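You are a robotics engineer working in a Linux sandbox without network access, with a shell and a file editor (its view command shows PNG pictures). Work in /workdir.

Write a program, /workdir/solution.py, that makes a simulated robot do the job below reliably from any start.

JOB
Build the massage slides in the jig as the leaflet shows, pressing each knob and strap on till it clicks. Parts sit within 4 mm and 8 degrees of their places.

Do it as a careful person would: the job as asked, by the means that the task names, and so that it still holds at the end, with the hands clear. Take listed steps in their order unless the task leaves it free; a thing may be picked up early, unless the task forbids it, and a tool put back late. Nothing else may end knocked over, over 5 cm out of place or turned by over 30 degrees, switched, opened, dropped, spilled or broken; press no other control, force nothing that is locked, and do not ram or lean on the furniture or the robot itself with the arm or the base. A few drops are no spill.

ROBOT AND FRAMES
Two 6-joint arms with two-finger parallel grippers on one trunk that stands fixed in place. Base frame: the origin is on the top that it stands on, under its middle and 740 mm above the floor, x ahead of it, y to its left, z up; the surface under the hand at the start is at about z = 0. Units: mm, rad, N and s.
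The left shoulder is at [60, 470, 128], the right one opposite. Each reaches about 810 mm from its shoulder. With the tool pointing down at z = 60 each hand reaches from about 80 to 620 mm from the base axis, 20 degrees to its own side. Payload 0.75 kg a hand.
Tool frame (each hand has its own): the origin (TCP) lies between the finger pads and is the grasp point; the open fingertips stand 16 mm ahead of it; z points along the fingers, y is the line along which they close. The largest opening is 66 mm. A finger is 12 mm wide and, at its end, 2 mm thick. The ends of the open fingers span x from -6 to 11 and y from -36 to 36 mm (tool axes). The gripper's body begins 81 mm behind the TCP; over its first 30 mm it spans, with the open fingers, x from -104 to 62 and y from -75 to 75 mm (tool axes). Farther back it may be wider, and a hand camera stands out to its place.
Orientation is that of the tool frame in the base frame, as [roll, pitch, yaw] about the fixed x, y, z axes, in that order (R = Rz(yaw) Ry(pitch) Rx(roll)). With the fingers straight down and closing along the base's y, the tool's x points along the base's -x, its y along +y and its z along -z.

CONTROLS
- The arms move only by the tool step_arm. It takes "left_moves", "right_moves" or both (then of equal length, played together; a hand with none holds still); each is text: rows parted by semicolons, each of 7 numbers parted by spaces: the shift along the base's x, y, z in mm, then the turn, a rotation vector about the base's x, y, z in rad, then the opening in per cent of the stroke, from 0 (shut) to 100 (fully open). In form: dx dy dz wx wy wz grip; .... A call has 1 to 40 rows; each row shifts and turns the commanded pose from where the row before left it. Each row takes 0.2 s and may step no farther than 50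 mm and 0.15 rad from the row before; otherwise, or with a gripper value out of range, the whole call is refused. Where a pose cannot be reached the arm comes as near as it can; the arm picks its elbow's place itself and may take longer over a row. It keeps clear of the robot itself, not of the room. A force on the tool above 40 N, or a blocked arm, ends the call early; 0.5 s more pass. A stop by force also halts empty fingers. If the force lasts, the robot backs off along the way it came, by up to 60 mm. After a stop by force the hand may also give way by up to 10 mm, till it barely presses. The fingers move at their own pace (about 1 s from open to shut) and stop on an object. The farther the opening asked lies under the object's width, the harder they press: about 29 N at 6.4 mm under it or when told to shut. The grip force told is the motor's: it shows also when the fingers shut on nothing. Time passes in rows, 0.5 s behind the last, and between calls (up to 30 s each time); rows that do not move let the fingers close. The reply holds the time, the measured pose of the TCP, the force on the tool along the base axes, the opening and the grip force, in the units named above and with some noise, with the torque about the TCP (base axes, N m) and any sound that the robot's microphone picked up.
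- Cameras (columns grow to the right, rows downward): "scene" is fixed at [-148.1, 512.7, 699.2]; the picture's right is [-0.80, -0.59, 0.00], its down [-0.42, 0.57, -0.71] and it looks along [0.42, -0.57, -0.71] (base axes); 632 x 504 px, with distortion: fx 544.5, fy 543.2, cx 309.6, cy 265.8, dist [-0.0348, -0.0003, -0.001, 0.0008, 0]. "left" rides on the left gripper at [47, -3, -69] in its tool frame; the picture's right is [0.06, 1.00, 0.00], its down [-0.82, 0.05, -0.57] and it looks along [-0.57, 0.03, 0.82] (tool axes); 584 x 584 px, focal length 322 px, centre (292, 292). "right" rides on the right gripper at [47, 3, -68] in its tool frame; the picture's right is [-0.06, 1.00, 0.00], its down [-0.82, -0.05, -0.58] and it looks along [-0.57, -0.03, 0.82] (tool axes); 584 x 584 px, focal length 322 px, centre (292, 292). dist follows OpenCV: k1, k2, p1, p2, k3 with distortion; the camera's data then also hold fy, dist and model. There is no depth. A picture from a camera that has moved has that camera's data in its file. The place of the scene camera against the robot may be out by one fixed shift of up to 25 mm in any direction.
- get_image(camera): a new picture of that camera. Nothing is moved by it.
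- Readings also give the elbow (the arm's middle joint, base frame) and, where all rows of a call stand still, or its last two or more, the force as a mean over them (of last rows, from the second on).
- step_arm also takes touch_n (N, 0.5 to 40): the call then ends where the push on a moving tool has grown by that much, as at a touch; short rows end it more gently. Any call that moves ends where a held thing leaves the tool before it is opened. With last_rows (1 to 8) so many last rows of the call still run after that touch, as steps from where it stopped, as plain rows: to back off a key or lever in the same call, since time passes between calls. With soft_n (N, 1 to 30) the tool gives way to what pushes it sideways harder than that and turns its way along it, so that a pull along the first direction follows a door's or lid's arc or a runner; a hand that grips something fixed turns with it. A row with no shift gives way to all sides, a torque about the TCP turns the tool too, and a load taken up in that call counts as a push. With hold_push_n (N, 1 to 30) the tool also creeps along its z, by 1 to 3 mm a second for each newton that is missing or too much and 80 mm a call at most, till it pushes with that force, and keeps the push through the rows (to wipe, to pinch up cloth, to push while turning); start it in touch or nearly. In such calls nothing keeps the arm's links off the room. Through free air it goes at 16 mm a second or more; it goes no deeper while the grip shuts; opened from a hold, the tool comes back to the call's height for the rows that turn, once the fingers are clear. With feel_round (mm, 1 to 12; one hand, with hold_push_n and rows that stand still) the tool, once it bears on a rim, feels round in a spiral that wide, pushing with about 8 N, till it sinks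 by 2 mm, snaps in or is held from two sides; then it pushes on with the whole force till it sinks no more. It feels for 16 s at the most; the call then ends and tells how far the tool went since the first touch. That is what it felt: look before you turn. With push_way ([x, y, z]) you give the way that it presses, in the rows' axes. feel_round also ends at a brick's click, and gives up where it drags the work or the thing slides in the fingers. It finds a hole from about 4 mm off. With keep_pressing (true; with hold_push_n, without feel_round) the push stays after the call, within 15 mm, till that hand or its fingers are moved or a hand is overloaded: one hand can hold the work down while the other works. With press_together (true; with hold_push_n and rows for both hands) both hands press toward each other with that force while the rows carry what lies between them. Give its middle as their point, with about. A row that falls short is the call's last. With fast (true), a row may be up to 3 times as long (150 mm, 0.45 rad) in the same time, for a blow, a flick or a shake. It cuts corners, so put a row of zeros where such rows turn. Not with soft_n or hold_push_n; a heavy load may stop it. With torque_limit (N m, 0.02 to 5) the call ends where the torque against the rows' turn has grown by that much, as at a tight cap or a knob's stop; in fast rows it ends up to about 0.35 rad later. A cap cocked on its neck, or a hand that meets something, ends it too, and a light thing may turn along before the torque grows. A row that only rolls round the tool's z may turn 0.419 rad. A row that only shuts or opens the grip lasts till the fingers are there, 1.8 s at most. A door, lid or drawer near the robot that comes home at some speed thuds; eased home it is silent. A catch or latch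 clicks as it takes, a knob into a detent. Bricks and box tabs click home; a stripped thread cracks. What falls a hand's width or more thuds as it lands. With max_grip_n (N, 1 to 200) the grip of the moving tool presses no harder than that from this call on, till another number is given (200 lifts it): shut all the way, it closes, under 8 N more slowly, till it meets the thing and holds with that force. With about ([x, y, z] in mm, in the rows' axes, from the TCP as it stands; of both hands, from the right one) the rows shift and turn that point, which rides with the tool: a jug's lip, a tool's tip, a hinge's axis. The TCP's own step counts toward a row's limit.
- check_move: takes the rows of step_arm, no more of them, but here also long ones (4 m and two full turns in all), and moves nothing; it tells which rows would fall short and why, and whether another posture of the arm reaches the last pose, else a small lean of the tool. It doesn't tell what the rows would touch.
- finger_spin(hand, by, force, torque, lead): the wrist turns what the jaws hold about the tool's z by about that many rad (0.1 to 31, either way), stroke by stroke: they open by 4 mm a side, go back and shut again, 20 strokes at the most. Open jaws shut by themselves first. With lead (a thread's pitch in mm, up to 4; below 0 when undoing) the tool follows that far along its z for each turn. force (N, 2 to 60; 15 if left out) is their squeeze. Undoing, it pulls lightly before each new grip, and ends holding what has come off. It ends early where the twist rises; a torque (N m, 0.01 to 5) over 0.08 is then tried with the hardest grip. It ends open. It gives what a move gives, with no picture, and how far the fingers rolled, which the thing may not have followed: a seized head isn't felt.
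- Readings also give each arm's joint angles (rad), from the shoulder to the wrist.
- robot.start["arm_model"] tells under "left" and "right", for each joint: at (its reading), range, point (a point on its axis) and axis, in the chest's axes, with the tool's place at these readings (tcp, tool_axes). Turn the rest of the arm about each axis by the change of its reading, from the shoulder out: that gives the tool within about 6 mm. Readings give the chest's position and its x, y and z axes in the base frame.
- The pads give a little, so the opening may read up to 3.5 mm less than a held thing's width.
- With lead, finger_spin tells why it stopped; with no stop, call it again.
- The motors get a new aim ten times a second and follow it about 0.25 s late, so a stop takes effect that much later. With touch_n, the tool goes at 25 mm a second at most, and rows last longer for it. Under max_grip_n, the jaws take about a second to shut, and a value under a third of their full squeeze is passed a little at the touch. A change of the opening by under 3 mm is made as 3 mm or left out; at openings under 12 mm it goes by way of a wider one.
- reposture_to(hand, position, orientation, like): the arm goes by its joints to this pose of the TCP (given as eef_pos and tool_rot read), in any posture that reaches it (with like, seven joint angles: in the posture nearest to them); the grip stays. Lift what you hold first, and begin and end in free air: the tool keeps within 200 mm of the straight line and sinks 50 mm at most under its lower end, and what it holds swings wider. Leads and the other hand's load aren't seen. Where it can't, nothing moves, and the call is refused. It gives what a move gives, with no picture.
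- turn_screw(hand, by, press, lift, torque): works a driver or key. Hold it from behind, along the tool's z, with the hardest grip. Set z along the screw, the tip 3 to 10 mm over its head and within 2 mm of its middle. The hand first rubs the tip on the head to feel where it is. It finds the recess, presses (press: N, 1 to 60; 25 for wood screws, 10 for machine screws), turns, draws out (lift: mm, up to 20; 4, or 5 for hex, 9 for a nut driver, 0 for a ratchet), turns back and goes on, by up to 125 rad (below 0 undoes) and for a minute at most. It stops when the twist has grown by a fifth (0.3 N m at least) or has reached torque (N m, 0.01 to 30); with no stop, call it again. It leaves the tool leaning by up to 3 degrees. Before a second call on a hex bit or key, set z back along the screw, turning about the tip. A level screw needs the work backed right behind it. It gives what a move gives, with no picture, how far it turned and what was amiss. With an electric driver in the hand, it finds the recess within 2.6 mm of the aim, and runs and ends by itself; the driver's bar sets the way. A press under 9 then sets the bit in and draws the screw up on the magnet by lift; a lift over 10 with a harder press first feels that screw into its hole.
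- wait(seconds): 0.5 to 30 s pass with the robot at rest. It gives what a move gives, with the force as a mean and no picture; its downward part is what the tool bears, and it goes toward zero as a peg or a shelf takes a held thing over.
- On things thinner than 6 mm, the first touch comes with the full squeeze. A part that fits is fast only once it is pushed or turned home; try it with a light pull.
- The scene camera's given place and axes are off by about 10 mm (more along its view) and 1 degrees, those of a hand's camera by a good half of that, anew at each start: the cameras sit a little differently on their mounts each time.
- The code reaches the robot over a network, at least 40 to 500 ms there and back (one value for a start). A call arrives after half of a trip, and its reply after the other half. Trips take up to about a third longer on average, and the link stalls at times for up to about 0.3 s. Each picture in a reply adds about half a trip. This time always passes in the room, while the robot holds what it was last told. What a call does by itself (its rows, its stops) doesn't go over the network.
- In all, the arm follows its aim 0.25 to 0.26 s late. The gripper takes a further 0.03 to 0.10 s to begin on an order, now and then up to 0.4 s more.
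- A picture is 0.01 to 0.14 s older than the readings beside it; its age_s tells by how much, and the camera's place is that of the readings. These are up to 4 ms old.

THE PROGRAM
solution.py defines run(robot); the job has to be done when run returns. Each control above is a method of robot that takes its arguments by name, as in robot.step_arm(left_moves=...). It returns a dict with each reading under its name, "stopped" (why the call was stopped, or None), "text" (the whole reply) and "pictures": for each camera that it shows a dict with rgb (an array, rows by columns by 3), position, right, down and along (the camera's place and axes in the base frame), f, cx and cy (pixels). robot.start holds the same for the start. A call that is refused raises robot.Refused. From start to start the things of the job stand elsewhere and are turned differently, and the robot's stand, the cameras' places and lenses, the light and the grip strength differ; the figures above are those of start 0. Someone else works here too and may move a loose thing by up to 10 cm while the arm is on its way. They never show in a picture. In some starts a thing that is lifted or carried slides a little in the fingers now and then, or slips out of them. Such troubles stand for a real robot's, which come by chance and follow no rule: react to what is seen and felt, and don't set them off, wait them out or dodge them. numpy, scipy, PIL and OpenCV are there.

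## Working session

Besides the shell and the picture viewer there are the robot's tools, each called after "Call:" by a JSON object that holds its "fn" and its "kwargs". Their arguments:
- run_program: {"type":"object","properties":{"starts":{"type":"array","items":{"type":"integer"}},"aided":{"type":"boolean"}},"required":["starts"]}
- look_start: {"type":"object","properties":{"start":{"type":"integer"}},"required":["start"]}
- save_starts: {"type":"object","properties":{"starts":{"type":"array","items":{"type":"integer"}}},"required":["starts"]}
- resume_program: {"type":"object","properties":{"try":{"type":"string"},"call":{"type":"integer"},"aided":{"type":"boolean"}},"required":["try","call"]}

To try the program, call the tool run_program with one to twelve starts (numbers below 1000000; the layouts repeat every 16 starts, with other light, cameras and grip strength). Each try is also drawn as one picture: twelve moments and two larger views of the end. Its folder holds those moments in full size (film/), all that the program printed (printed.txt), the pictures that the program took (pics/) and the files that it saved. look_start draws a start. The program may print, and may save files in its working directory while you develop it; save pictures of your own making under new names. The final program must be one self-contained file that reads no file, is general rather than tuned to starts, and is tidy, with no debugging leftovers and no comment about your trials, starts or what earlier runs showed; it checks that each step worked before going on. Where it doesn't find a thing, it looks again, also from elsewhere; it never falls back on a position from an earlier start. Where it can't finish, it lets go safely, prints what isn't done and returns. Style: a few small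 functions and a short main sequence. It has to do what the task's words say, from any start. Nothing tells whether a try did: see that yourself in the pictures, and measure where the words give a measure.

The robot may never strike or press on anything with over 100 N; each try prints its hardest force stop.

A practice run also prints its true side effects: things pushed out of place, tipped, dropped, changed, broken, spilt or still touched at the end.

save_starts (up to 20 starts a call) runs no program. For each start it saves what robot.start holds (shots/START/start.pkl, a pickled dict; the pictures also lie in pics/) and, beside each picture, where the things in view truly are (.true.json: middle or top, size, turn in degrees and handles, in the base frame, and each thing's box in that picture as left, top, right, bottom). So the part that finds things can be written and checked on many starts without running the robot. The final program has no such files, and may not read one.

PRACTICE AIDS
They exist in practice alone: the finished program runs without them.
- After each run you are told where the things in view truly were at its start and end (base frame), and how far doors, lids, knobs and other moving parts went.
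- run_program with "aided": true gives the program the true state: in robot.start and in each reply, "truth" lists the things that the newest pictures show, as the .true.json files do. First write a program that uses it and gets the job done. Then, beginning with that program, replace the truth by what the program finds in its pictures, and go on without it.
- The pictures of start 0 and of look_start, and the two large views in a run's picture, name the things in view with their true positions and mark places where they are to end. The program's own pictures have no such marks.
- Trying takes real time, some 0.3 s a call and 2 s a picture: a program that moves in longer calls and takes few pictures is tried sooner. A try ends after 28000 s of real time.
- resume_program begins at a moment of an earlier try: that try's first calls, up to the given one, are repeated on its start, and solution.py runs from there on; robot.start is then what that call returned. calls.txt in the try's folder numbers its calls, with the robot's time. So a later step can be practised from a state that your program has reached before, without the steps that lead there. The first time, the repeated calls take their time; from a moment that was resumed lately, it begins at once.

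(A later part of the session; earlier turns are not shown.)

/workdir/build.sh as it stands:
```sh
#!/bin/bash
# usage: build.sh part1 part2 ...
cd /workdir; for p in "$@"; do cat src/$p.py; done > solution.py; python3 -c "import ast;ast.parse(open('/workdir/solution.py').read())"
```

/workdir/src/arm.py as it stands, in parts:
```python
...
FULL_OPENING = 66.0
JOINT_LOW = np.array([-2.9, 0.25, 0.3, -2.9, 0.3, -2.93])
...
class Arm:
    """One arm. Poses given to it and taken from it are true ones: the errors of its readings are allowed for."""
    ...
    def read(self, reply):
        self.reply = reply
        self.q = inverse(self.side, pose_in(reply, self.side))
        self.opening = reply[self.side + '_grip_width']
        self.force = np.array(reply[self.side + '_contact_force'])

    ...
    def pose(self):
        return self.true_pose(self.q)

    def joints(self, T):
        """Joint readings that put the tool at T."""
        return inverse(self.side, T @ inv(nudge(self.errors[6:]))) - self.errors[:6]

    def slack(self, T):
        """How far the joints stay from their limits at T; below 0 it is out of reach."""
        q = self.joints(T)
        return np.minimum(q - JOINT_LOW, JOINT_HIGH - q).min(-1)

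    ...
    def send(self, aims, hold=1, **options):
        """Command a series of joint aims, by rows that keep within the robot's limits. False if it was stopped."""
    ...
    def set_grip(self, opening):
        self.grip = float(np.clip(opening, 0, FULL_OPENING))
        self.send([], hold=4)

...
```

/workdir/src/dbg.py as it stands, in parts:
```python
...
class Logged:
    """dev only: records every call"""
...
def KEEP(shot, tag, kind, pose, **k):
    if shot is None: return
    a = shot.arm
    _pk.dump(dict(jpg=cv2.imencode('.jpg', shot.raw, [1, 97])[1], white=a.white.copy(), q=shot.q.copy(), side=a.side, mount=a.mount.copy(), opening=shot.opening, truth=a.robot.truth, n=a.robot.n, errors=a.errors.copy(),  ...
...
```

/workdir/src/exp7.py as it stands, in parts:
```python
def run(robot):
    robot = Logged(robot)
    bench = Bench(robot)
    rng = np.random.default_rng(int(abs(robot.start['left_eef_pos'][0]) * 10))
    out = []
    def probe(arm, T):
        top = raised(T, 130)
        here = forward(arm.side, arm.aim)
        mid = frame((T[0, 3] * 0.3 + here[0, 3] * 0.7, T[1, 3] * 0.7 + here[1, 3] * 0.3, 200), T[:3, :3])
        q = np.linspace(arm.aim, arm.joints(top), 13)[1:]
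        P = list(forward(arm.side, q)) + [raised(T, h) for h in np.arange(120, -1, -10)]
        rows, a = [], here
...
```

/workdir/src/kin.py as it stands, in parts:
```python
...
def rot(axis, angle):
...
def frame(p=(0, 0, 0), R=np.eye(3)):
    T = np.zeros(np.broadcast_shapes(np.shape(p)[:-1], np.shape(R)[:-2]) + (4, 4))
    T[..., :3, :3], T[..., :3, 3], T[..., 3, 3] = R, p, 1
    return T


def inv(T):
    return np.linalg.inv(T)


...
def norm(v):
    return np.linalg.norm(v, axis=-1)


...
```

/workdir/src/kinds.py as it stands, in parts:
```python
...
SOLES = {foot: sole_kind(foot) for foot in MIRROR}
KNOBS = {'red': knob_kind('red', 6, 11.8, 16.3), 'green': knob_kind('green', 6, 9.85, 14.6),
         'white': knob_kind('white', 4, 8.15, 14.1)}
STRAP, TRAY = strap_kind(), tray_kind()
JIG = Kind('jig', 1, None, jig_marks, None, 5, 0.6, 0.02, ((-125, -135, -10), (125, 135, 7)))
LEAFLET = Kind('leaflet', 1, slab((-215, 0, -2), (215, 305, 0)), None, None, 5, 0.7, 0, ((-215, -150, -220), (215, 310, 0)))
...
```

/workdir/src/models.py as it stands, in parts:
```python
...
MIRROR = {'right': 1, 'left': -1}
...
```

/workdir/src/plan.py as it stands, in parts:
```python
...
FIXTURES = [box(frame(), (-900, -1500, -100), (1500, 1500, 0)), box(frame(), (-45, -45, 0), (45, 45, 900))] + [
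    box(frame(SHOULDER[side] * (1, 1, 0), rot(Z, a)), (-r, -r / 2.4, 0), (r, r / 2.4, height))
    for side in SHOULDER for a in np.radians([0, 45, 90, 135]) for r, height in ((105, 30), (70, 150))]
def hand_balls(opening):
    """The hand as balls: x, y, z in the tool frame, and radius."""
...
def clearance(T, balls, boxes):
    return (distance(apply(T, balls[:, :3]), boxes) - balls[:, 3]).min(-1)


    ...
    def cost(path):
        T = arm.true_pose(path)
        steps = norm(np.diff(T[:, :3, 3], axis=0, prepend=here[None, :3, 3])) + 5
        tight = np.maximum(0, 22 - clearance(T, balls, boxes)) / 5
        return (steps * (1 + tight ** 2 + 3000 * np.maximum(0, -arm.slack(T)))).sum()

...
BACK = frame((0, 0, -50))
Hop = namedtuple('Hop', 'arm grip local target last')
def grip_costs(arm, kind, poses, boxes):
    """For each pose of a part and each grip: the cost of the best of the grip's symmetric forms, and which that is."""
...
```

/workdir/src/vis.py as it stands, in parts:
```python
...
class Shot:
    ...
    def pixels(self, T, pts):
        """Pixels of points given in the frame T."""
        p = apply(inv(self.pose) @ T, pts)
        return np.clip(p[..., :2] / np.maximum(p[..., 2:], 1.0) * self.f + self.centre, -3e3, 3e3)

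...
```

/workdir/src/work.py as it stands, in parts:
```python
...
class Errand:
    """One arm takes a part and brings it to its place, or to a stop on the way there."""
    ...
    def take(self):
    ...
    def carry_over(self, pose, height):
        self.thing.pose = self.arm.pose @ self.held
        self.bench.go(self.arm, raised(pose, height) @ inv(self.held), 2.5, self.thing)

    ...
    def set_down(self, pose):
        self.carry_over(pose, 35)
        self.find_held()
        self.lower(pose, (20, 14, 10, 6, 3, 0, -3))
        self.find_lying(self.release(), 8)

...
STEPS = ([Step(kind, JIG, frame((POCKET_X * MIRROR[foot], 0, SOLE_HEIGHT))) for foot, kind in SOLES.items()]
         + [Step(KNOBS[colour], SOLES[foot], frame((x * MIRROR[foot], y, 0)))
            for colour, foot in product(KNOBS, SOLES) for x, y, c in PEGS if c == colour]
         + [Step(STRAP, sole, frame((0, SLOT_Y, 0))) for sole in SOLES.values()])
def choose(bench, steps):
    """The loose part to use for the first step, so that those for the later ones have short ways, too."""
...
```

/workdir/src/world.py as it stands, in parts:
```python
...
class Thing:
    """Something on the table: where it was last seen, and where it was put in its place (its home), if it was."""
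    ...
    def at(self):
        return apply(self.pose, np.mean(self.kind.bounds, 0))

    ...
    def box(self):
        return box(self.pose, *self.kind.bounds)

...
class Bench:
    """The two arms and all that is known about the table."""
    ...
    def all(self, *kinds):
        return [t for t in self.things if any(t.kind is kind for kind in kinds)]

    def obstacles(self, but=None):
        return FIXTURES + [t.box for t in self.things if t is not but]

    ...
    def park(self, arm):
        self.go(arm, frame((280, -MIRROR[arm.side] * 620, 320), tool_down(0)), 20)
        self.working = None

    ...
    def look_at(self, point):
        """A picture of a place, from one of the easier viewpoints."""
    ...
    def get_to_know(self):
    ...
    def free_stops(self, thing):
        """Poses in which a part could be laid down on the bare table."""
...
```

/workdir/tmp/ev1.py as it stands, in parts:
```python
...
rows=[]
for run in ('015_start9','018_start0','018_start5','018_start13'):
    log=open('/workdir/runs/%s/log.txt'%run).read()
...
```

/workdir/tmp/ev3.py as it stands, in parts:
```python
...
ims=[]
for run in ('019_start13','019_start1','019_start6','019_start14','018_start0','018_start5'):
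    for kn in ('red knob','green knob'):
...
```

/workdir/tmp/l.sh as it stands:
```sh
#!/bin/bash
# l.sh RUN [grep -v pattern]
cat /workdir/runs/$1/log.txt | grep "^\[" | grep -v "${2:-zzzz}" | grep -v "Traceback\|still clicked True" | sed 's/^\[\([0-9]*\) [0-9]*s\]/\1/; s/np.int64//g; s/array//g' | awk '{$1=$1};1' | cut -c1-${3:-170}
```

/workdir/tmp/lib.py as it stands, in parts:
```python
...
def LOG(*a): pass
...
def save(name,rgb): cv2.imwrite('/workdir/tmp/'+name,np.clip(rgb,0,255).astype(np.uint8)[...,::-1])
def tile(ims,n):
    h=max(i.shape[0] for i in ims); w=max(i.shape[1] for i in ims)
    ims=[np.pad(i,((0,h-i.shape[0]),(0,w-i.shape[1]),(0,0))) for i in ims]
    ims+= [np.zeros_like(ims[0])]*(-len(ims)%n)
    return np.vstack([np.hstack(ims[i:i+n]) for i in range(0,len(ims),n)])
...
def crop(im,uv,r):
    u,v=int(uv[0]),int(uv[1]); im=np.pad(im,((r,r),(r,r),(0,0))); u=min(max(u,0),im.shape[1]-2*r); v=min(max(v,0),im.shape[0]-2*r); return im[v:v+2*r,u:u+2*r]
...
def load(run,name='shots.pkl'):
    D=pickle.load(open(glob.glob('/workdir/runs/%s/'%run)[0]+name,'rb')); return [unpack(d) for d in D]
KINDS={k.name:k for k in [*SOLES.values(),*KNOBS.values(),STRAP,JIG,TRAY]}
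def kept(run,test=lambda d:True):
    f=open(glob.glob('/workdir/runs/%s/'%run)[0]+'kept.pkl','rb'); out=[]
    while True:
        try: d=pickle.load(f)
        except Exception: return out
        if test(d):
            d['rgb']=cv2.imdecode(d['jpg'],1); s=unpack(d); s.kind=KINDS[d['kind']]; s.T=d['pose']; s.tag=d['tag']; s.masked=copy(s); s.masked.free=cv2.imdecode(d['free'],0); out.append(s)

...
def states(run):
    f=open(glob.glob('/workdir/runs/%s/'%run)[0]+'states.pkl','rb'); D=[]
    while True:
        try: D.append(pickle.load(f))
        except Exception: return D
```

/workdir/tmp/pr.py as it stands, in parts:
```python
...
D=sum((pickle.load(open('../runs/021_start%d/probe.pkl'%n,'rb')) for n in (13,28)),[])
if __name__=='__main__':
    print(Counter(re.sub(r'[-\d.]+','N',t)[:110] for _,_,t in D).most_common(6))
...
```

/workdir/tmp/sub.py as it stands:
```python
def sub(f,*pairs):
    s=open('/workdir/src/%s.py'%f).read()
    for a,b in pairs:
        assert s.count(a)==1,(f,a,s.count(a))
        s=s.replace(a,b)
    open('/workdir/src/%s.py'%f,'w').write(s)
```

```bash
cd /workdir/tmp; cat sub.py; cat > e1.py <<'EOF'
from sub import sub
sub('arm',
("""JOINT_LOW = np.array([-2.9, 0.25, 0.3, -2.9, 0.3, -2.93])
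JOINT_HIGH = np.array([2.9, 3.0, 2.8, 2.9, 2.1, 2.93])
""","""JOINT_LOW = np.array([-1.58, 0.25, 0.3, -2.9, 0.3, -2.93])      # the waist is counted outward, away from the trunk
JOINT_HIGH = np.array([2.9, 3.0, 2.8, 2.9, 2.1, 2.93])
"""),
("""        self.aim, self.sag, self.adrift = self.q.copy(), np.zeros(6), False
        position, orientation, like = (self.reply[self.side + key] for key in ('_eef_pos', '_tool_rot', '_joint angles'))
        self.read(self.robot.reposture_to(hand=self.side, position=position, orientation=orientation, like=like))
""","""        self.aim, self.sag = self.q.copy(), np.zeros(6)
        position, orientation, like = (self.reply[self.side + key] for key in ('_eef_pos', '_tool_rot', '_joint angles'))
        try:
            self.read(self.robot.reposture_to(hand=self.side, position=position, orientation=orientation, like=like))
            self.adrift = False
        except self.robot.Refused:
            self.adrift = True
"""),
("""        q = self.joints(T)
        return np.minimum(q - JOINT_LOW, JOINT_HIGH - q).min(-1)
""","""        q = self.joints(T) * (-MIRROR[self.side], 1, 1, 1, 1, 1)
        return np.minimum(q - JOINT_LOW, JOINT_HIGH - q).min(-1)
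"""),
("""        if (path[-1] < JOINT_LOW - 0.08).any() or (path[-1] > JOINT_HIGH + 0.08).any():
""","""        if self.slack(goal) < -0.08:
"""))
sub('plan',
("""FIXTURES = [box(frame(), (-900, -1500, -100), (1500, 1500, 0)), box(frame(), (-45, -45, 0), (45, 45, 900))] + [
    box(frame(SHOULDER[side] * (1, 1, 0), rot(Z, a)), (-r, -r / 2.4, 0), (r, r / 2.4, height))
    for side in SHOULDER for a in np.radians([0, 45, 90, 135]) for r, height in ((105, 30), (70, 150))]
""","""TABLE = box(frame(), (-900, -1500, -100), (1500, 1500, 0))
ROBOT = [box(frame(), (-55, -55, 0), (55, 55, 900))] + [
    box(frame(SHOULDER[side] * (1, 1, 0), rot(Z, a)), (-103, -43, 0), (103, 43, 140))
    for side in SHOULDER for a in np.radians([0, 45, 90, 135])]
"""),
("22 - clearance(T, balls, boxes))","22 - clearance(T, balls, boxes + ROBOT))"),
("hand_balls(FULL_OPENING), boxes) > 35","hand_balls(FULL_OPENING), boxes + ROBOT) > 35"),
("""        room = np.min([clearance(P, hand_balls(grip.opening), boxes) for P in (T[:, i][reached], T[:, i][reached] @ BACK)], 0)
        cost[:, i][reached] += np.where(room > -2, grip.cost + np.maximum(0, 2 - room), np.inf)
""","""        tools = np.stack([T[:, i][reached], T[:, i][reached] @ BACK])
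        room, own = (clearance(tools, hand_balls(grip.opening), b).min(0) for b in (boxes, ROBOT))
        tight = np.maximum(0, 2 - room) + np.maximum(0, 10 - own) / 4
        cost[:, i][reached] += np.where((room > -2) & (own > -30), grip.cost + tight, np.inf)
"""),
("def first_hop(arms, kind, start, goal, stops, boxes):\n    \"\"\"The first move on the cheapest way of a part from start to goal, on which it may be set down at `stops`.\"\"\"",
 "def first_hop(arms, kind, start, goal, stops, boxes, failed):\n    \"\"\"The first move on the cheapest way of a part from start to goal, on which it may be set down at `stops`.\"\"\""),
("""    cost[2:] += np.maximum(0, 70 - clearance(poses[2:], np.array(kind.balls, float), boxes[1:]))[:, None] / 80
""","""    cost += [sum(hop.arm is arm and hop.grip is grip for hop in failed) / 2 for arm in arms for grip in kind.grips]
    cost[2:] += np.maximum(0, 70 - clearance(poses[2:], np.array(kind.balls, float), boxes[1:] + ROBOT))[:, None] / 80
"""),
("Hop = namedtuple('Hop', 'arm grip local target last')","Hop = namedtuple('Hop', 'arm grip local target last cost')"),
("""        return Hop(arm, grip, here @ grip.pose, poses[target[best]] @ there @ inv(here), target[best] == 1)""",
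"""        return Hop(arm, grip, here @ grip.pose, poses[target[best]] @ there @ inv(here), target[best] == 1,
                   cost[0, best] + to_go[best])"""))
sub('world',
("return FIXTURES + [t.box","return [TABLE] + [t.box"),
("taken = FIXTURES[1:] + [","taken = ROBOT + ["),
("kind, boxes = thing.kind, self.obstacles(thing)[1:]","kind, boxes = thing.kind, self.obstacles(thing)[1:] + ROBOT"),
("clearance(poses, balls, [box(frame(), (0, 0, 0), (1, 1, 1))] + boxes)","clearance(poses, balls, boxes)"))
EOF
python3 e1.py
cat > sim.py <<'EOF'
from lib import *
K={**KINDS,'leaflet':LEAFLET}
def bench_of(run):
    D=states(run)[0]
    b=Bench.__new__(Bench); b.dice=np.random.default_rng(0); b.arms=[]; b.misses=[]
    for v in D['arms']: a=Arm.__new__(Arm); vars(a).update(v); b.arms.append(a)
    b.things=[Thing(K[t[0]],t[1]) for t in D['things']]; b.jig=b.all(JIG)[0]
    return b
RUNS=['018_start0','018_start5']+['020_start%d'%n for n in (13,17,18,19,20,22,23,24,26,27,28,30)]+['015_start9']
if __name__=='__main__':
  for run in sys.argv[1:] or RUNS:
    b=bench_of(run); out=[]; t0=time.time()
    for i,st in enumerate(STEPS):
        t=choose(b,STEPS[i:]); goal=b.all(st.base)[0].pose@st.seat; o=[]
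        for _ in range(6):
            h=b.plan(t,goal,[])
            if not h: o.append('NONE'); break
            g=[g is h.grip for g in st.kind.grips].index(True)
            own=min(clearance(P@h.local,hand_balls(h.grip.opening),ROBOT) for P in (t.pose,h.target))
            o.append('%s%d'%(h.arm.side[0],g)+('' if h.last else '@%d,%d,%d'%tuple(h.target[:3,3]))+('!%d'%own if own<10 else '')); t.pose=h.target
            if h.last: break
        t.pose=t.home=goal
        if i<2 or i>17 or len(o)>1 or o[0][1]!='0': out.append('%d:'%i+'>'.join(o))
    print(run,'yj %d'%b.jig.at[1],' '.join(out),'%ds'%(time.time()-t0),flush=True)
EOF
cat > e2.py <<'EOF'
from sub import sub
sub('world',("""        return self.dice.permutation(poses)[:700]
""","""        return self.dice.permutation(poses)[:700]

    def plan(self, thing, goal, failed):
        \"\"\"The next move of a part: straight to its goal where that is easy, else by way of the best stops.\"\"\"
        task, boxes = (self.arms, thing.kind, thing.pose, goal), self.obstacles(thing)
        hop = first_hop(*task, [], boxes, failed)
        return hop if hop and hop.cost < 5 else first_hop(*task, self.free_stops(thing), boxes, failed)
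"""))
sub('work',("""        task = (bench.arms, kind, thing.pose, base.pose @ seat)
        hop = first_hop(*task, [], bench.obstacles(thing)) or first_hop(*task, bench.free_stops(thing), bench.obstacles(thing))
""","""        hop = bench.plan(thing, base.pose @ seat, failed)
"""),
("""    kind, base, seat = steps[0].kind, bench.all(steps[0].base)[0], steps[0].seat
""","""    kind, base, seat, failed = steps[0].kind, bench.all(steps[0].base)[0], steps[0].seat, []
"""),
("""            LOG('TROUBLE', why)
""","""            LOG('TROUBLE', why)
            failed.append(hop)
"""))
EOF
python3 e2.py; timeout 550 python3 sim.py
```

```text
def sub(f,*pairs):
    s=open('/workdir/src/%s.py'%f).read()
    for a,b in pairs:
        assert s.count(a)==1,(f,a,s.count(a))
        s=s.replace(a,b)
    open('/workdir/src/%s.py'%f,'w').write(s)
018_start0 yj -104 0:r3 1:l0 6:l2 7:l2 12:l1 13:l1 16:l1 17:l1 18:r36@330,-573,25>r48@230,-624,13>r0 19:l39@248,335,25>l52@110,-264,13>r0 10s
018_start5 yj -294 0:r3 1:r1 18:r51@470,-774,13>r0 19:l10@441,124,25>r46@110,-694,13>r0 8s
020_start13 yj -198 0:r0 1:l1@110,-198,22>r3 18:r46@230,-598,13>r0 19:l51@110,-118,13>r0 5s
020_start17 yj -52 0:r0 1:l0 6:l1 7:l1 18:r46@310,-492,13>r0 19:l9@368,387,25>l52@470,227,13>l0 7s
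020_start18 yj -147 0:r0 1:l0@110,-147,22!6>r3 6:r1 7:r2 12:r1 13:r1 14:r1 16:r1 17:l2 18:r46@270,-627,13>r0 19:l47@110,-227,13>r0 5s
020_start19 yj -101 0:r3 1:l0 5:r1!0 7:r2 13:r1 14:r1!-5 17:r1 18:r33@481,-560,25>r46@270,-541,13>r0 19:l52@110,-261,13>r0 8s
020_start20 yj -101 0:r0 1:l0 6:r1 7:r2 12:l1 13:r1 17:l1 18:r47@310,-541,13>r0 19:l42@150,280,25>r45@310,-541,13>r0 7s
020_start22 yj -201 0:r0 1:l0@150,118,22!8>r0!8 18:r39@481,-700,25>r46@110,-721,13>r0 19:l52@110,-161,13>r0 8s
020_start23 yj -97 0:r0 1:l0 6:l1 7:l2 12:l1 13:l1 17:l1 18:r50@230,-617,13>r0 19:l30@110,244,25>r50@310,-537,13>r0 7s
020_start24 yj -95 0:r0 1:l0 6:l1 7:r2 12:l1 13:r1 17:l1 18:r47@470,-535,13>r0 19:l50@270,344,13>l1 5s
020_start26 yj -109 0:r3 1:l0 6:r1 7:l2 12:l1 13:l1 16:l1 17:l1 18:r50@310,-549,13>r0 19:l48@110,-149,13>r0 5s
020_start27 yj -99 0:r0 1:l0 6:l1 7:l2 12:l1 13:l1 17:l1 18:r3@330,-608,25>r52@470,-539,13>r0 19:l51@110,100,13>r1 7s
020_start28 yj -201 0:r0!-16 1:l3@150,118,22>r0 7:r2 12:r1 13:r1 14:r1 17:r1 18:r39@481,-740,25>r46@150,-721,13>r0 19:l45@150,38,13>r0 8s
020_start30 yj -301 0:r0 1:l0@230,98,22>r0 18:r42@259,-721,25>r48@470,-741,13>r0 19:l11@401,158,25>r46@110,-741,13>r0 11sTraceback (most recent call last):
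  File "/workdir/tmp/sim.py", line 12, in <module>
    b=bench_of(run); out=[]; t0=time.time()
  File "/workdir/tmp/sim.py", line 4, in bench_of
    D=states(run)[0]
      ~~~~~~^^^^^
  File "/workdir/tmp/lib.py", line 79, in states
    f=open(glob.glob('/workdir/runs/%s/'%run)[0]+'states.pkl','rb'); D=[]
FileNotFoundError: [Errno 2] No such file or directory: '/workdir/runs/015_start9/states.pkl'
```

```bash
cd /workdir; cat > src/exp8.py <<'EOF'


def run(robot):
    robot = Logged(robot)
    bench = Bench(robot)
    bench.get_to_know()
    rng = np.random.default_rng(int(abs(robot.start['left_eef_pos'][0]) * 10))
    def report(kind, point, tag):
        for _ in range(2):
            shot = bench.look_at(point * (1, 1, 0))
            KEEP(shot, tag, kind, frame(point))
        c = [(np.array(t['centre']) - point, t['tilt']) for t in robot.truth if kind.name.split()[0] in t['name']]
        LOG('RESULT', tag, kind.name, point, sorted(c, key=lambda x: norm(x[0][:2]))[:1])
    todo = [('white', 0), ('white', 40), ('red', 30), ('green', 60), ('red', 80), ('white', 90), ('green', 40), ('red', 50), ('strap', 50), ('strap', 80), ('right', 60)]
    for name, h in todo:
        try:
            kind = {**KNOBS, 'strap': STRAP, **SOLES}[name]
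            thing = [t for t in bench.all(kind) if t.home is None][0]
            stops = bench.free_stops(thing)
            stops = stops[(abs(stops[:, 1, 3] - bench.jig.at[1]) < 420) & (stops[:, 0, 3] > 130)]
            if kind is STRAP:
                stops = stops[stops[:, 2, 3] > 20]
            best = None
            for arm in bench.arms:
                cost, form = grip_costs(arm, kind, np.array([thing.pose, *stops]), bench.obstacles(thing))
                total = cost[0] + cost[1:] + np.maximum(0, 70 - clearance(stops, np.array(kind.balls, float), bench.obstacles(thing)[1:]))[:, None] / 20
                i, g = np.unravel_index(total.argmin(), total.shape)
                if best is None or total[i, g] < best.cost:
                    here, there = kind.symmetries[form[[0, i + 1], g]]
                    best = Hop(arm, kind.grips[g], here @ kind.grips[g].pose, stops[i] @ there @ inv(here), False, total[i, g])
            e = Errand(bench, thing, best)
            e.take()
            thing.home = thing.pose
            if h:
                e.carry_over(best.target, h)
                thing.pose = best.target
                e.arm.set_grip(66)
                e.arm.send([], hold=8)
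            else:
                e.set_down(best.target)
            report(kind, thing.at, 'drop%d' % h)
        except Exception:
            LOG(_tb.format_exc())
    bench.park(bench.working)
EOF
./build.sh kin vis models arm kinds calib plan world work dbg cfg exp8
```

```text
(no output)
```

Call:
{"fn": "run_program", "kwargs": {"starts": [1,2,6,9,15], "aided": true}}

```text
start 1: the program ran to its end; ended at 898 s after 281 calls; force stops 0; side effects: none; picture: runs/022_start1/film.png
truly, at the start (base frame, mm): left-foot massage sole middle [266.0, 386.0, 15.0], turned -58.0 degrees; right-foot massage sole middle [249.0, -486.0, 15.0], turned 162.0 degrees; large red knob middle [245.0, 142.0, 12.0], turned -77.0 degrees; ribbed green knob middle [292.0, 153.0, 11.0], turned -77.0 degrees; small white knob middle [235.0, 189.0, 11.0], turned -77.0 degrees; ribbed green knob middle [188.0, 179.0, 11.0], turned -77.0 degrees; large red knob middle [152.0, 121.0, 12.0], turned -77.0 degrees; ribbed green knob middle [199.0, 132.0, 11.0], turned -77.0 degrees; large red knob middle [282.0, 200.0, 12.0], turned -77.0 degrees; small white knob middle [141.0, 168.0, 11.0], turned -77.0 degrees; sandal strap middle [567.0, 186.0, 26.0], turned 121.0 degrees; large red knob middle [312.0, -289.0, 12.0], turned -95.0 degrees; ribbed green knob middle [220.0, -232.0, 11.0], turned -95.0 degrees; small white knob middle [216.0, -280.0, 11.0], turned -95.0 degrees; ribbed green knob middle [268.0, -236.0, 11.0], turned -95.0 degrees; large red knob middle [264.0, -284.0, 12.0], turned -95.0 degrees
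truly, at the end (base frame, mm): left-foot massage sole middle [266.0, 386.0, 15.0], turned -58.0 degrees; right-foot massage sole middle [277.0, -455.0, 15.0], turned 28.0 degrees; large red knob middle [245.0, 142.0, 12.0], turned -77.0 degrees; ribbed green knob middle [292.0, 153.0, 11.0], turned -77.0 degrees; small white knob middle [235.0, 189.0, 11.0], turned -77.0 degrees; ribbed green knob middle [188.0, 179.0, 11.0], turned -77.0 degrees; large red knob middle [152.0, 121.0, 12.0], turned -77.0 degrees; ribbed green knob middle [199.0, 132.0, 11.0], turned -77.0 degrees; large red knob middle [282.0, 200.0, 12.0], turned -77.0 degrees; small white knob middle [427.0, 294.0, 8.0], turned -36.0 degrees; sandal strap middle [553.0, 193.0, 35.0], turned 124.0 degrees; ribbed green knob middle [220.0, -232.0, 11.0], turned -95.0 degrees; small white knob middle [482.0, -347.0, 7.0], turned 91.0 degrees; ribbed green knob middle [433.0, -332.0, 7.0], turned -127.0 degrees; large red knob middle [394.0, -410.0, 8.0], turned -128.0 degrees; large red knob middle [356.0, -447.0, 8.0], turned -142.0 degrees

start 2: the program ran to its end; ended at 821 s after 267 calls; force stops 0; side effects: none; picture: runs/022_start2/film.png
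truly, at the start (base frame, mm): left-foot massage sole middle [125.0, 228.0, 15.0], turned -100.0 degrees; right-foot massage sole middle [333.0, -581.0, 15.0], turned -84.0 degrees; large red knob middle [326.0, 44.0, 12.0], turned -92.0 degrees; ribbed green knob middle [374.0, 43.0, 11.0], turned -92.0 degrees; small white knob middle [327.0, 92.0, 11.0], turned -92.0 degrees; ribbed green knob middle [279.0, 94.0, 11.0], turned -92.0 degrees; large red knob middle [230.0, 47.0, 12.0], turned -92.0 degrees; ribbed green knob middle [278.0, 46.0, 11.0], turned -92.0 degrees; large red knob middle [375.0, 91.0, 12.0], turned -92.0 degrees; small white knob middle [231.0, 95.0, 11.0], turned -92.0 degrees; sandal strap middle [447.0, 292.0, 26.0], turned -124.0 degrees; large red knob middle [301.0, -387.0, 12.0], turned -86.0 degrees; ribbed green knob middle [202.0, -346.0, 11.0], turned -86.0 degrees; small white knob middle [205.0, -394.0, 11.0], turned -86.0 degrees; ribbed green knob middle [250.0, -343.0, 11.0], turned -86.0 degrees; large red knob middle [253.0, -391.0, 12.0], turned -86.0 degrees
truly, at the end (base frame, mm): left-foot massage sole middle [125.0, 228.0, 15.0], turned -100.0 degrees; right-foot massage sole middle [456.0, -553.0, 15.0], turned -90.0 degrees; large red knob middle [439.0, 70.0, 8.0], turned -45.0 degrees; ribbed green knob middle [307.0, 250.0, 7.0], turned -78.0 degrees; small white knob middle [348.0, 208.0, 7.0], turned -76.0 degrees; ribbed green knob middle [280.0, 94.0, 11.0], turned -92.0 degrees; large red knob middle [148.0, 91.0, 8.0], turned -90.0 degrees; ribbed green knob middle [261.0, -470.0, 7.0], turned -152.0 degrees; large red knob middle [148.0, 12.0, 8.0], turned -123.0 degrees; small white knob middle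 [470.0, 173.0, 7.0], turned -61.0 degrees; sandal strap middle [508.0, 354.0, 35.0], turned 113.0 degrees; large red knob middle [300.0, -387.0, 12.0], turned -86.0 degrees; ribbed green knob middle [202.0, -346.0, 11.0], turned -86.0 degrees; small white knob middle [340.0, -469.0, 7.0], turned 132.0 degrees; ribbed green knob middle [249.0, -343.0, 11.0], turned -86.0 degrees; large red knob middle [253.0, -391.0, 12.0], turned -86.0 degrees

start 6: the program ran to its end; ended at 936 s after 290 calls; force stops 0; side effects: none; picture: runs/022_start6/film.png
truly, at the start (base frame, mm): left-foot massage sole middle [386.0, 217.0, 15.0], turned -34.0 degrees; right-foot massage sole middle [245.0, -644.0, 15.0], turned 79.0 degrees; large red knob middle [299.0, -21.0, 12.0], turned -88.0 degrees; ribbed green knob middle [347.0, -18.0, 11.0], turned -88.0 degrees; small white knob middle [297.0, 27.0, 11.0], turned -88.0 degrees; ribbed green knob middle [249.0, 25.0, 11.0], turned -88.0 degrees; large red knob middle [203.0, -25.0, 12.0], turned -88.0 degrees; ribbed green knob middle [251.0, -23.0, 11.0], turned -88.0 degrees; large red knob middle [345.0, 30.0, 12.0], turned -88.0 degrees; small white knob middle [201.0, 23.0, 11.0], turned -88.0 degrees; sandal strap middle [571.0, 166.0, 26.0], turned 156.0 degrees; large red knob middle [343.0, -422.0, 12.0], turned -83.0 degrees; ribbed green knob middle [242.0, -386.0, 11.0], turned -83.0 degrees; small white knob middle [247.0, -434.0, 11.0], turned -83.0 degrees; ribbed green knob middle [289.0, -380.0, 11.0], turned -83.0 degrees; large red knob middle [295.0, -428.0, 12.0], turned -83.0 degrees
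truly, at the end (base frame, mm): left-foot massage sole middle [386.0, 217.0, 15.0], turned -34.0 degrees; right-foot massage sole middle [182.0, -595.0, 15.0], turned 119.0 degrees; large red knob middle [138.0, 118.0, 8.0], turned -101.0 degrees; ribbed green knob middle [300.0, 19.0, 11.0], turned -83.0 degrees; ribbed green knob middle [249.0, 25.0, 11.0], turned -88.0 degrees; large red knob middle [462.0, 160.0, 8.0], turned -45.0 degrees; ribbed green knob middle [223.0, 121.0, 7.0], turned -84.0 degrees; large red knob middle [462.0, 81.0, 8.0], turned -69.0 degrees; small white knob middle [460.0, -561.0, 7.0], turned 174.0 degrees; sandal strap middle [165.0, 190.0, 35.0], turned -96.0 degrees; large red knob middle [343.0, -422.0, 12.0], turned -83.0 degrees; ribbed green knob middle [242.0, -386.0, 11.0], turned -83.0 degrees; small white knob middle [247.0, -434.0, 11.0], turned -83.0 degrees; ribbed green knob middle [289.0, -380.0, 11.0], turned -83.0 degrees; large red knob middle [295.0, -428.0, 12.0], turned -83.0 degrees; ribbed green knob middle [337.0, -375.0, 11.0], turned -83.0 degrees

start 9: the program ran to its end; ended at 851 s after 291 calls; force stops 0; side effects: none; picture: runs/022_start9/film.png
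truly, at the start (base frame, mm): left-foot massage sole middle [350.0, 450.0, 15.0], turned 58.0 degrees; right-foot massage sole middle [272.0, -390.0, 15.0], turned 63.0 degrees; large red knob middle [246.0, 175.0, 12.0], turned -94.0 degrees; ribbed green knob middle [294.0, 171.0, 11.0], turned -94.0 degrees; small white knob middle [250.0, 223.0, 11.0], turned -94.0 degrees; ribbed green knob middle [202.0, 226.0, 11.0], turned -94.0 degrees; large red knob middle [150.0, 182.0, 12.0], turned -94.0 degrees; ribbed green knob middle [198.0, 178.0, 11.0], turned -94.0 degrees; large red knob middle [298.0, 219.0, 12.0], turned -94.0 degrees; small white knob middle [154.0, 230.0, 11.0], turned -94.0 degrees; sandal strap middle [482.0, 266.0, 26.0], turned 173.0 degrees; large red knob middle [354.0, -226.0, 12.0], turned -93.0 degrees; ribbed green knob middle [261.0, -173.0, 11.0], turned -93.0 degrees; small white knob middle [258.0, -221.0, 11.0], turned -93.0 degrees; ribbed green knob middle [308.0, -176.0, 11.0], turned -93.0 degrees; large red knob middle [306.0, -224.0, 12.0], turned -93.0 degrees
truly, at the end (base frame, mm): left-foot massage sole middle [350.0, 450.0, 15.0], turned 58.0 degrees; right-foot massage sole middle [267.0, -400.0, 15.0], turned -119.0 degrees; large red knob middle [267.0, 319.0, 8.0], turned -70.0 degrees; ribbed green knob middle [389.0, 281.0, 7.0], turned -80.0 degrees; small white knob middle [229.0, 360.0, 7.0], turned -79.0 degrees; ribbed green knob middle [202.0, 227.0, 11.0], turned -94.0 degrees; large red knob middle [308.0, 360.0, 8.0], turned -34.0 degrees; ribbed green knob middle [188.0, 319.0, 7.0], turned -84.0 degrees; large red knob middle [338.0, 270.0, 8.0], turned -72.0 degrees; small white knob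 middle [390.0, 200.0, 7.0], turned -56.0 degrees; sandal strap middle [487.0, 255.0, 26.0], turned -77.0 degrees; large red knob middle [354.0, -226.0, 12.0], turned -93.0 degrees; ribbed green knob middle [261.0, -173.0, 11.0], turned -93.0 degrees; small white knob middle [258.0, -221.0, 11.0], turned -93.0 degrees; ribbed green knob middle [308.0, -176.0, 11.0], turned -93.0 degrees; large red knob middle [306.0, -224.0, 12.0], turned -93.0 degrees

start 15: the program ran to its end; ended at 792 s after 292 calls; force stops 0; side effects: none; picture: runs/022_start15/film.png
truly, at the start (base frame, mm): left-foot massage sole middle [339.0, 378.0, 15.0], turned -97.0 degrees; right-foot massage sole middle [348.0, -432.0, 15.0], turned 89.0 degrees; large red knob middle [316.0, 180.0, 12.0], turned -85.0 degrees; ribbed green knob middle [364.0, 184.0, 11.0], turned -85.0 degrees; small white knob middle [312.0, 228.0, 11.0], turned -85.0 degrees; ribbed green knob middle [264.0, 224.0, 11.0], turned -85.0 degrees; large red knob middle [220.0, 172.0, 12.0], turned -85.0 degrees; ribbed green knob middle [268.0, 176.0, 11.0], turned -85.0 degrees; large red knob middle [360.0, 232.0, 12.0], turned -85.0 degrees; small white knob middle [216.0, 220.0, 11.0], turned -85.0 degrees; sandal strap middle [451.0, 162.0, 26.0], turned 2.0 degrees; large red knob middle [319.0, -231.0, 12.0], turned -76.0 degrees; ribbed green knob middle [214.0, -207.0, 11.0], turned -76.0 degrees; small white knob middle [226.0, -254.0, 11.0], turned -76.0 degrees; ribbed green knob middle [261.0, -196.0, 11.0], turned -76.0 degrees; large red knob middle [273.0, -242.0, 12.0], turned -76.0 degrees
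truly, at the end (base frame, mm): right-foot massage sole middle [481.0, -396.0, 15.0], turned -58.0 degrees; large red knob middle [316.0, 180.0, 12.0], turned -85.0 degrees; ribbed green knob middle [364.0, 184.0, 11.0], turned -85.0 degrees; small white knob middle [312.0, 228.0, 11.0], turned -85.0 degrees; ribbed green knob middle [264.0, 224.0, 11.0], turned -85.0 degrees; large red knob middle [220.0, 172.0, 12.0], turned -85.0 degrees; ribbed green knob middle [268.0, 176.0, 11.0], turned -85.0 degrees; large red knob middle [360.0, 232.0, 12.0], turned -85.0 degrees; small white knob middle [175.0, 332.0, 7.0], turned -43.0 degrees; sandal strap middle [45.0, 245.0, 35.0], turned -167.0 degrees; large red knob middle [108.0, -275.0, 8.0], turned 143.0 degrees; ribbed green knob middle [474.0, -159.0, 7.0], turned -108.0 degrees; small white knob middle [364.0, -296.0, 8.0], turned -129.0 degrees; ribbed green knob middle [261.0, -196.0, 11.0], turned -76.0 degrees; large red knob middle [321.0, -317.0, 8.0], turned -100.0 degrees; ribbed green knob middle [440.0, -278.0, 7.0], turned -93.0 degrees
```

```bash
cd /workdir/tmp; for n in 1 2 6 9 15; do echo == $n; grep -h "RESULT\|Trouble\|Error" ../runs/022_start$n/log.txt | sed 's/array//g; s/^\[\([0-9]*\) [0-9]*s\] RESULT/\1/' | awk '{$1=$1};1' | cut -c1-130; done; for n in 1 2 6 9 15; do grep -h "lying white" ../runs/022_start$n/log.txt | sed -n 2p | cut -c1-150; done
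cat > v8.py <<'EOF'
from lib import *
ims=[]
for n in (1,2,6,9,15):
    S=kept('022_start%d'%n,lambda d:d['tag'].startswith('drop') and d['kind']=='white knob')
    for s in S[:6]:
        c=[np.array(t['centre']) for t in s.truth if 'white' in t['name']]
        p=min(c,key=lambda x:norm((x-s.T[:3,3])[:2]))
        im=crop(s.rgb.clip(0,255).astype(np.uint8),s.pixels(np.eye(4),p[None])[0],45)
        ims.append(cv2.resize(im,None,fx=2,fy=2,interpolation=cv2.INTER_CUBIC))
    ims+=[np.zeros_like(ims[0])]*(-len(ims)%6)
save('m.png',tile(ims,6))
EOF
python3 v8.py
```

```text
== 1
115 drop0 white knob [ 469.53 -452.19 6.11] [(([-253.53, 172.19, 4.89]), 0)]
130 drop40 white knob [ 470. -371.58 7.05] [(([12. , 24.58, -0.05]), 180)]
144 drop30 red knob [ 390. -411.58 8.15] [(([ 4. , 1.58, -0.15]), 0)]
158 drop60 green knob [ 150. -211.58 7.3 ] [(([ 70. , -20.42, 3.7 ]), 0)]
174 drop80 red knob [ 350. -451.58 8.15] [(([44. , 41.58, -0.15]), 0)]
194 drop90 white knob [390. 268.42 7.05] [(([37. , 25.58, 0.95]), 90)]
212 drop40 green knob [ 430. -331.58 7.3 ] [(([ 3. , -0.42, -0.3 ]), 0)]
226 drop50 red knob [ 150. -291.58 8.15] [(([ 19. , -33.42, -0.15]), 175)]
242 drop50 strap [110.5 -91.58 25.8 ] [(([456.5 , 277.58, 0.2 ]), 90)]
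261 drop80 strap [469.57 188.67 25.8 ] [(([83.43, 4.33, 9.2 ]), 180)]
280 drop60 right sole [ 270. -451.58 11. ] [(([ 7. , -3.42, 4. ]), 0)]
== 2
103 drop0 white knob [350.95 211.37 7.77] [(([-2.95, -3.37, -0.77]), 0)]
117 drop40 white knob [470. 174.13 7.05] [(([ 0. , -1.13, -0.05]), 0)]
132 drop30 red knob [470. 94.13 8.15] [(([-31. , -24.13, -0.15]), 180)]
146 drop60 green knob [310. 254.13 7.3 ] [(([-3. , -4.13, -0.3 ]), 0)]
161 drop80 red knob [150. 14.13 8.15] [(([-2. , -2.13, -0.15]), 0)]
179 drop90 white knob [ 350. -465.87 7.05] [(([-10. , -3.13, -0.05]), 0)]
198 drop40 green knob [ 270. -465.87 7.3 ] [(([-9. , -4.13, -0.3 ]), 0)]
216 drop50 red knob [150. 94.13 8.15] [(([-2. , -3.13, -0.15]), 0)]
236 drop50 strap [ 470.5 -385.87 25.8 ] [(([-23.5 , 677.87, 0.2 ]), 90)]
251 drop80 strap [470. 293.63 25.8 ] [(([38. , 60.37, 9.2 ]), 180)]
266 drop60 right sole [ 470. -545.87 11. ] [(([-14. , -7.13, 4. ]), 0)]
== 6
112 drop0 white knob [190.62 198.07 7.62] [(([-6.62, 3.93, -0.62]), 0)]
133 drop40 white knob [ 470. -560.61 7.05] [(([-10. , -0.39, -0.05]), 0)]
151 drop30 red knob [150. 119.39 8.15] [(([-12. , -1.39, -0.15]), 0)]
raise Trouble('the %s is not where it was' % self.kind.name)
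<run_path>.Trouble: the green knob is not where it was
173 drop80 red knob [470. 79.39 8.15] [(([-8. , 1.61, -0.15]), 0)]
190 drop90 white knob [ 390. -560.61 7.05] [(([70. , -0.39, -0.05]), 0)]
208 drop40 green knob [230. 119.39 7.3 ] [(([-7. , 1.61, -0.3 ]), 0)]
227 drop50 red knob [470. 159.39 8.15] [(([-8. , 0.61, -0.15]), 0)]
248 drop50 strap [ 110.5 -280.61 25.8 ] [(([460.5 , 446.61, 0.2 ]), 90)]
269 drop80 strap [110.5 199.39 25.8 ] [(([54.5 , -9.39, 9.2 ]), 0)]
289 drop60 right sole [ 190. -600.61 11. ] [(([-8. , 5.61, 4. ]), 0)]
== 9
116 drop0 white knob [231.12 358.06 7.65] [(([-2.12, 1.94, -0.65]), 0)]
130 drop40 white knob [390. 198.83 7.05] [(([ 0. , 1.17, -0.05]), 0)]
149 drop30 red knob [350. 318.83 8.15] [(([-12. , -48.83, -0.15]), 0)]
167 drop60 green knob [190. 318.83 7.3 ] [(([-2. , 0.17, -0.3 ]), 0)]
182 drop80 red knob [270. 318.83 8.15] [(([-3. , 0.17, -0.15]), 0)]
201 drop90 white knob [ 470. -361.17 7.05] [(([-212. , 140.17, 3.95]), 0)]
220 drop40 green knob [390. 278.83 7.3 ] [(([-1. , 2.17, -0.3 ]), 0)]
238 drop50 red knob [310. 358.83 8.15] [(([-2. , 1.17, -0.15]), 0)]
255 drop50 strap [470.5 238.83 25.8 ] [(([16.5 , 16.17, 0.2 ]), 90)]
273 drop80 strap [ 110.5 -201.17 25.8 ] [(([376.5 , 456.17, 0.2 ]), 90)]
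290 drop60 right sole [ 270. -401.17 11. ] [(([-3. , 1.17, 4. ]), 0)]
== 15
113 drop0 white knob [ 470.07 -245.41 5.7 ] [(([-244.07, -8.59, 5.3 ]), 0)]
128 drop40 white knob [ 390. -325.56 7.05] [(([-26. , 29.56, 0.95]), 90)]
144 drop30 red knob [ 310. -325.56 8.15] [(([11. , 8.56, -0.15]), 0)]
160 drop60 green knob [ 430. -285.56 7.3 ] [(([-169. , 89.56, 3.7 ]), 0)]
177 drop80 red knob [ 430. -205.56 8.15] [(([-111. , -25.44, 3.85]), 0)]
195 drop90 white knob [150. 314.44 7.05] [(([25. , 17.56, -0.05]), 170)]
214 drop40 green knob [ 470. -165.56 7.3 ] [(([ 4. , 6.56, -0.3 ]), 0)]
232 drop50 red knob [ 150. -325.56 8.15] [(([-42. , 50.56, -0.15]), 180)]
251 drop50 strap [ 110.5 -125.56 25.8 ] [(([340.5 , 287.56, 0.2 ]), 90)]
272 drop80 strap [110.5 194.44 25.8 ] [(([-65.5 , 50.56, 9.2 ]), 180)]
291 drop60 right sole [ 470. -405.56 11. ] [(([11. , 9.56, 4. ]), 0)]
[111 258s]   lying white knob 0.94 49 [ 0.2  -0.03  0.01  0.    0.   -0.  ] truth None
[99 237s]   lying white knob 1.0 56 [-0.25 -1.41 -0.    0.   -0.   -0.  ] truth (array([-2.95, -3.37, -0.77]), 0)
[108 240s]   lying white knob 0.89 50 [ 0.54 -0.88 -0.01  0.   -0.   -0.  ] truth (array([-6.62,  3.93, -0.62]), 0)
[112 252s]   lying white knob 0.91 51 [-0.14 -0.63 -0.03 -0.   -0.    0.  ] truth (array([-2.12,  1.94, -0.65]), 0)
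[109 243s]   lying white knob 1.0 56 [ 0.33  0.63  0.03 -0.    0.    0.  ] truth None
```

View /workdir/tmp/m.png

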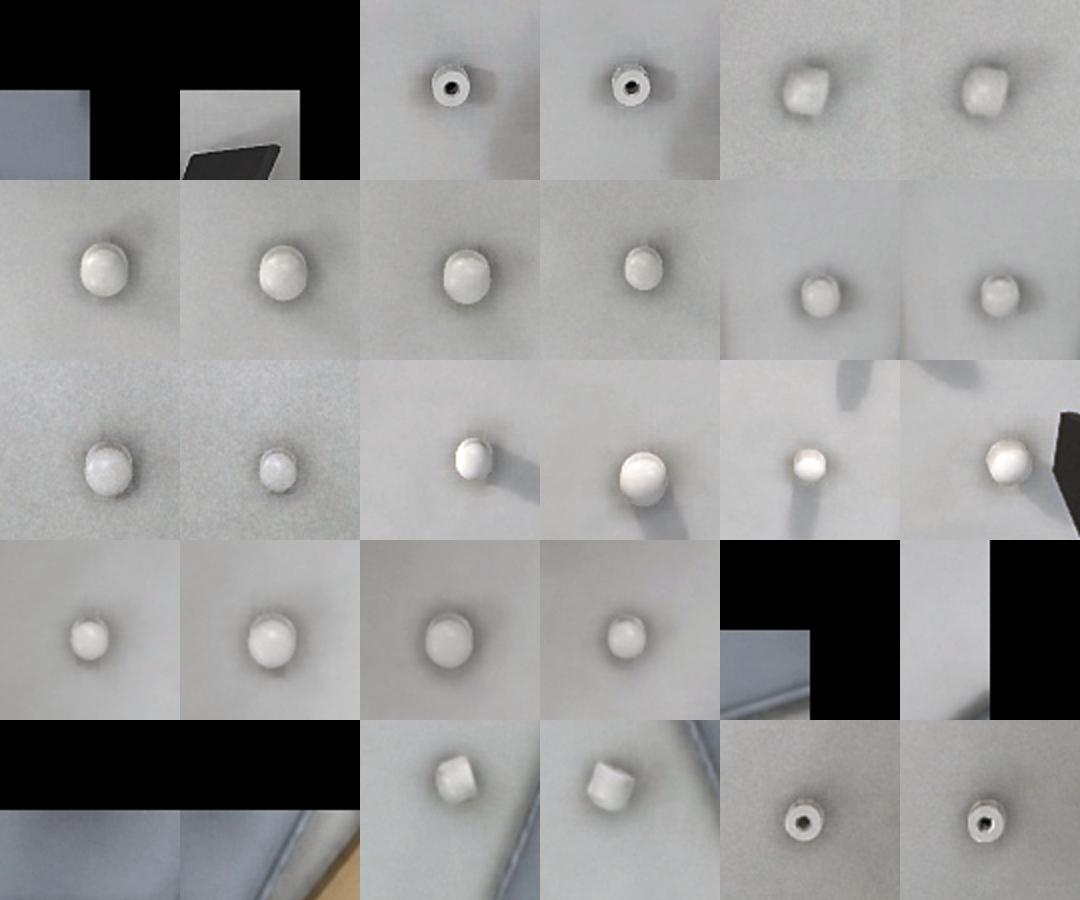

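```bash
cd /workdir/tmp; python3 - <<'EOF'
import json,glob
f=sorted(glob.glob('/workdir/shots/16/**/*.true.json',recursive=True))
d=json.load(open([x for x in f if 'scene' in x][0]))
print(len(d)); 
for t in (d if isinstance(d,list) else d.get('things',d))[:30]: print(str(t)[:150]) if ('knob' not in str(t)) else None
EOF
for r in ../runs/020*; do ./l.sh $(basename $r) | awk '/DONE 1 /{exit} /base|seated/{printf "%s %s/%s  ",substr($2,1,1),$3,$4}'; echo; done; ./l.sh 022_start6 | awk '$1>=150 && $1<=162' | cut -c1-170
```

```text
2
{'name': 'left-foot massage sole', 'centre': [277.0, 312.0, 15.0], 'size': [92.0, 243.0, 29.0], 'yaw': 94.0, 'tilt': 0, 'foot_top_z': [0.0, 29.0], 'bo
{'name': 'right-foot massage sole', 'centre': [358.0, -502.0, 15.0], 'size': [92.0, 243.0, 29.0], 'yaw': 77.0, 'tilt': 0, 'foot_top_z': [0.0, 29.0], '
{'name': 'sandal strap', 'centre': [606.0, 232.0, 26.0], 'size': [79.0, 52.0, 69.0], 'yaw': 15.0, 'tilt': 90, 'foot_top_z': [0.0, 52.0], 'box': [43, 2
b 0.71/32  b 0.91/29  s 0.8/142  b 1.0/11  b 0.96/23  s 0.99/79  
b 0.59/17  b 0.91/21  s 0.78/154  b 1.0/20  b 1.0/23  s 0.94/134  
b 0.62/32  b 0.79/26  s 0.76/155  b 0.0/0  b 1.0/22  s 0.89/102  
b 0.79/46  b 0.88/42  s 0.84/98  b 1.0/23  b 1.0/25  s 0.97/140  
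b 0.6/26  b 0.94/33  s 0.88/172  b 1.0/21  b 1.0/24  s 0.94/118  
b 0.64/36  b 0.92/33  s 0.82/161  b 1.0/9  b 1.0/22  s 0.98/109  
b 0.67/35  b 0.84/27  s 0.78/148  b 1.0/22  b 1.0/26  s 0.98/132  
b 0.71/22  b 0.92/34  s 0.81/165  b 0.0/0  b 0.94/17  s 0.99/131  
b 1.0/34  b 0.92/36  s 0.84/85  b 0.0/0  b 1.0/28  s 0.97/120  
b 0.61/28  b 0.97/33  s 0.83/167  b 1.0/15  b 1.0/29  s 0.96/135  

b 0.78/52  b 0.9/38  s 0.82/172  b 1.0/12  b 1.0/27  s 0.98/131  
151 RESULT drop30 red knob [150. 119.39 8.15] [(([-12. , -1.39, -0.15]), 0)]
154 lying green knob 0.0 0 [-1.64 -0.93 -0. 0. -0. -0. ] truth None
157 lying red knob 0.72 56 [ 0.06 0.26 -0.04 -0. -0. -0. ] truth (([-6.77, 2.33, -0.08]), 0)
```

```bash
cd /workdir/tmp; for p in 13:241 17:490 18:231 18:352 18:662; do r=020_start${p%:*}; n=${p#*:}; echo == $p; ./l.sh $r | awk -v n=$n '$1>=n-7 && $1<=n+12' | grep "gripped\|held\|slid\|down 0\|down 5\|felt\|TROU" | cut -c1-110; done
```

```text
== 13:241
236 gripped 22.0 [ 0.3 -0.8 6.6] [-0.06 -0.07 0.65 0. 0. -0. ]
238 held 0.93 [ 1.58 0.26 -2.43 -0. -0. 0. ] [ 1.35 -0.06 21.88] open 22.0
241 slid? 0.59 1.0
241 held 1.0 [ 1.91 0.56 -3. -0. 0. -0. ] [-0.64 -0.02 24.87] open 22.0
244 held 0.98 [ 0.13 -0.02 0. -0. 0. -0. ] [-0.77 -0.06 24.87] open 22.0
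247 down 5.0 [0.01 0.95 4.7 ] [1.4 1.1 2.8]
249 down 0.0 [0.75 1.2 0.19] [2.2 2. 2.9]
== 17:490
483 gripped 18.5 [0.1 1.8 3.6] [ 0.51 0.4 0.78 -0. 0. 0. ]
485 held 0.89 [ 0.1 0.96 -0.56 -0. 0. 0. ] [ 3.15 -0.16 20.37] open 18.5
487 held 0.81 [ 0.08 -0.18 0. 0. 0. -0. ] [ 2.95 -0.13 20.37] open 18.5
490 slid? 0.67 0.78
490 held 0.78 [ 0.75 -1.97 -3.35 0. 0. 0. ] [ 0.87 0.08 23.73] open 18.5
493 down 5.0 [1.16 0.14 6.53] [ 1.8 -2.6 2.2]
495 down 0.0 [ 0.45 -0.02 0.66] [ 1.9 -2.9 2.9]
== 18:231
229 gripped 22.0 [ -4.4 -11.5 0. ] [-0.45 -0.2 -2.46 -0. 0.01 -0. ]
231 held 1.0 [ 0.31 -1.94 -4.36 0. 0. 0. ] [ 4.1 -0.01 23.35] open 22.0
235 held 0.77 [-0.02 -0. 0. -0. 0. -0. ] [ 4.11 0.01 23.35] open 22.0
237 held 0.87 [ 0.04 -0.07 0. -0. -0. 0. ] [ 4.17 -0.05 23.35] open 22.0
240 down 5.0 [-0.5 -0.61 4.34] [0.9 0.9 3.2]
242 down 0.0 [-0.67 -0.6 1.05] [-1.2 -1.7 5.6]
== 18:352
347 gripped 22.0 [ 4.6 -0.2 24.9] [-3.31 0.85 -3.69 -0.01 -0.01 -0.01]
352 slid? 0.38 1.0
352 held 1.0 [ 2.08 -1.06 5.88 -0. -0. 0. ] [ 6.36 -0.16 20.45] open 22.0
354 held 1.0 [-0.02 0.05 -0.03 -0. -0. 0. ] [ 6.43 -0.17 20.45] open 22.0
357 held 0.94 [ 0.05 0.05 -0.02 0. -0. 0. ] [ 6.46 -0.11 20.45] open 22.0
360 down 5.0 [-1.4 0.2 3.32] [-1.1 1.3 0.9]
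362 down 0.0 [-0.4 -0.76 3.1 ] [-0.1 -2.2 3.1]
== 18:662
655 held 1.0 [ 0. -0.75 -1.09 0. 0. 0. ] [ 5.03 0.08 21.57] open 14.7
659 held 1.0 [ 0.03 -0.01 0.01 -0. 0. 0. ] [ 5.01 0.1 21.57] open 14.7
662 slid? 0.51 1.0
662 held 1.0 [-1.4 2.15 2.23 -0. -0. 0. ] [ 6.51 -0.03 18.53] open 14.7
665 down 5.0 [-0.79 -0.01 2.21] [ 3.7 -5.6 5.9]
667 down 0.0 [-0.22 -1.24 2.44] [-1.3 -0.2 3.1]
```

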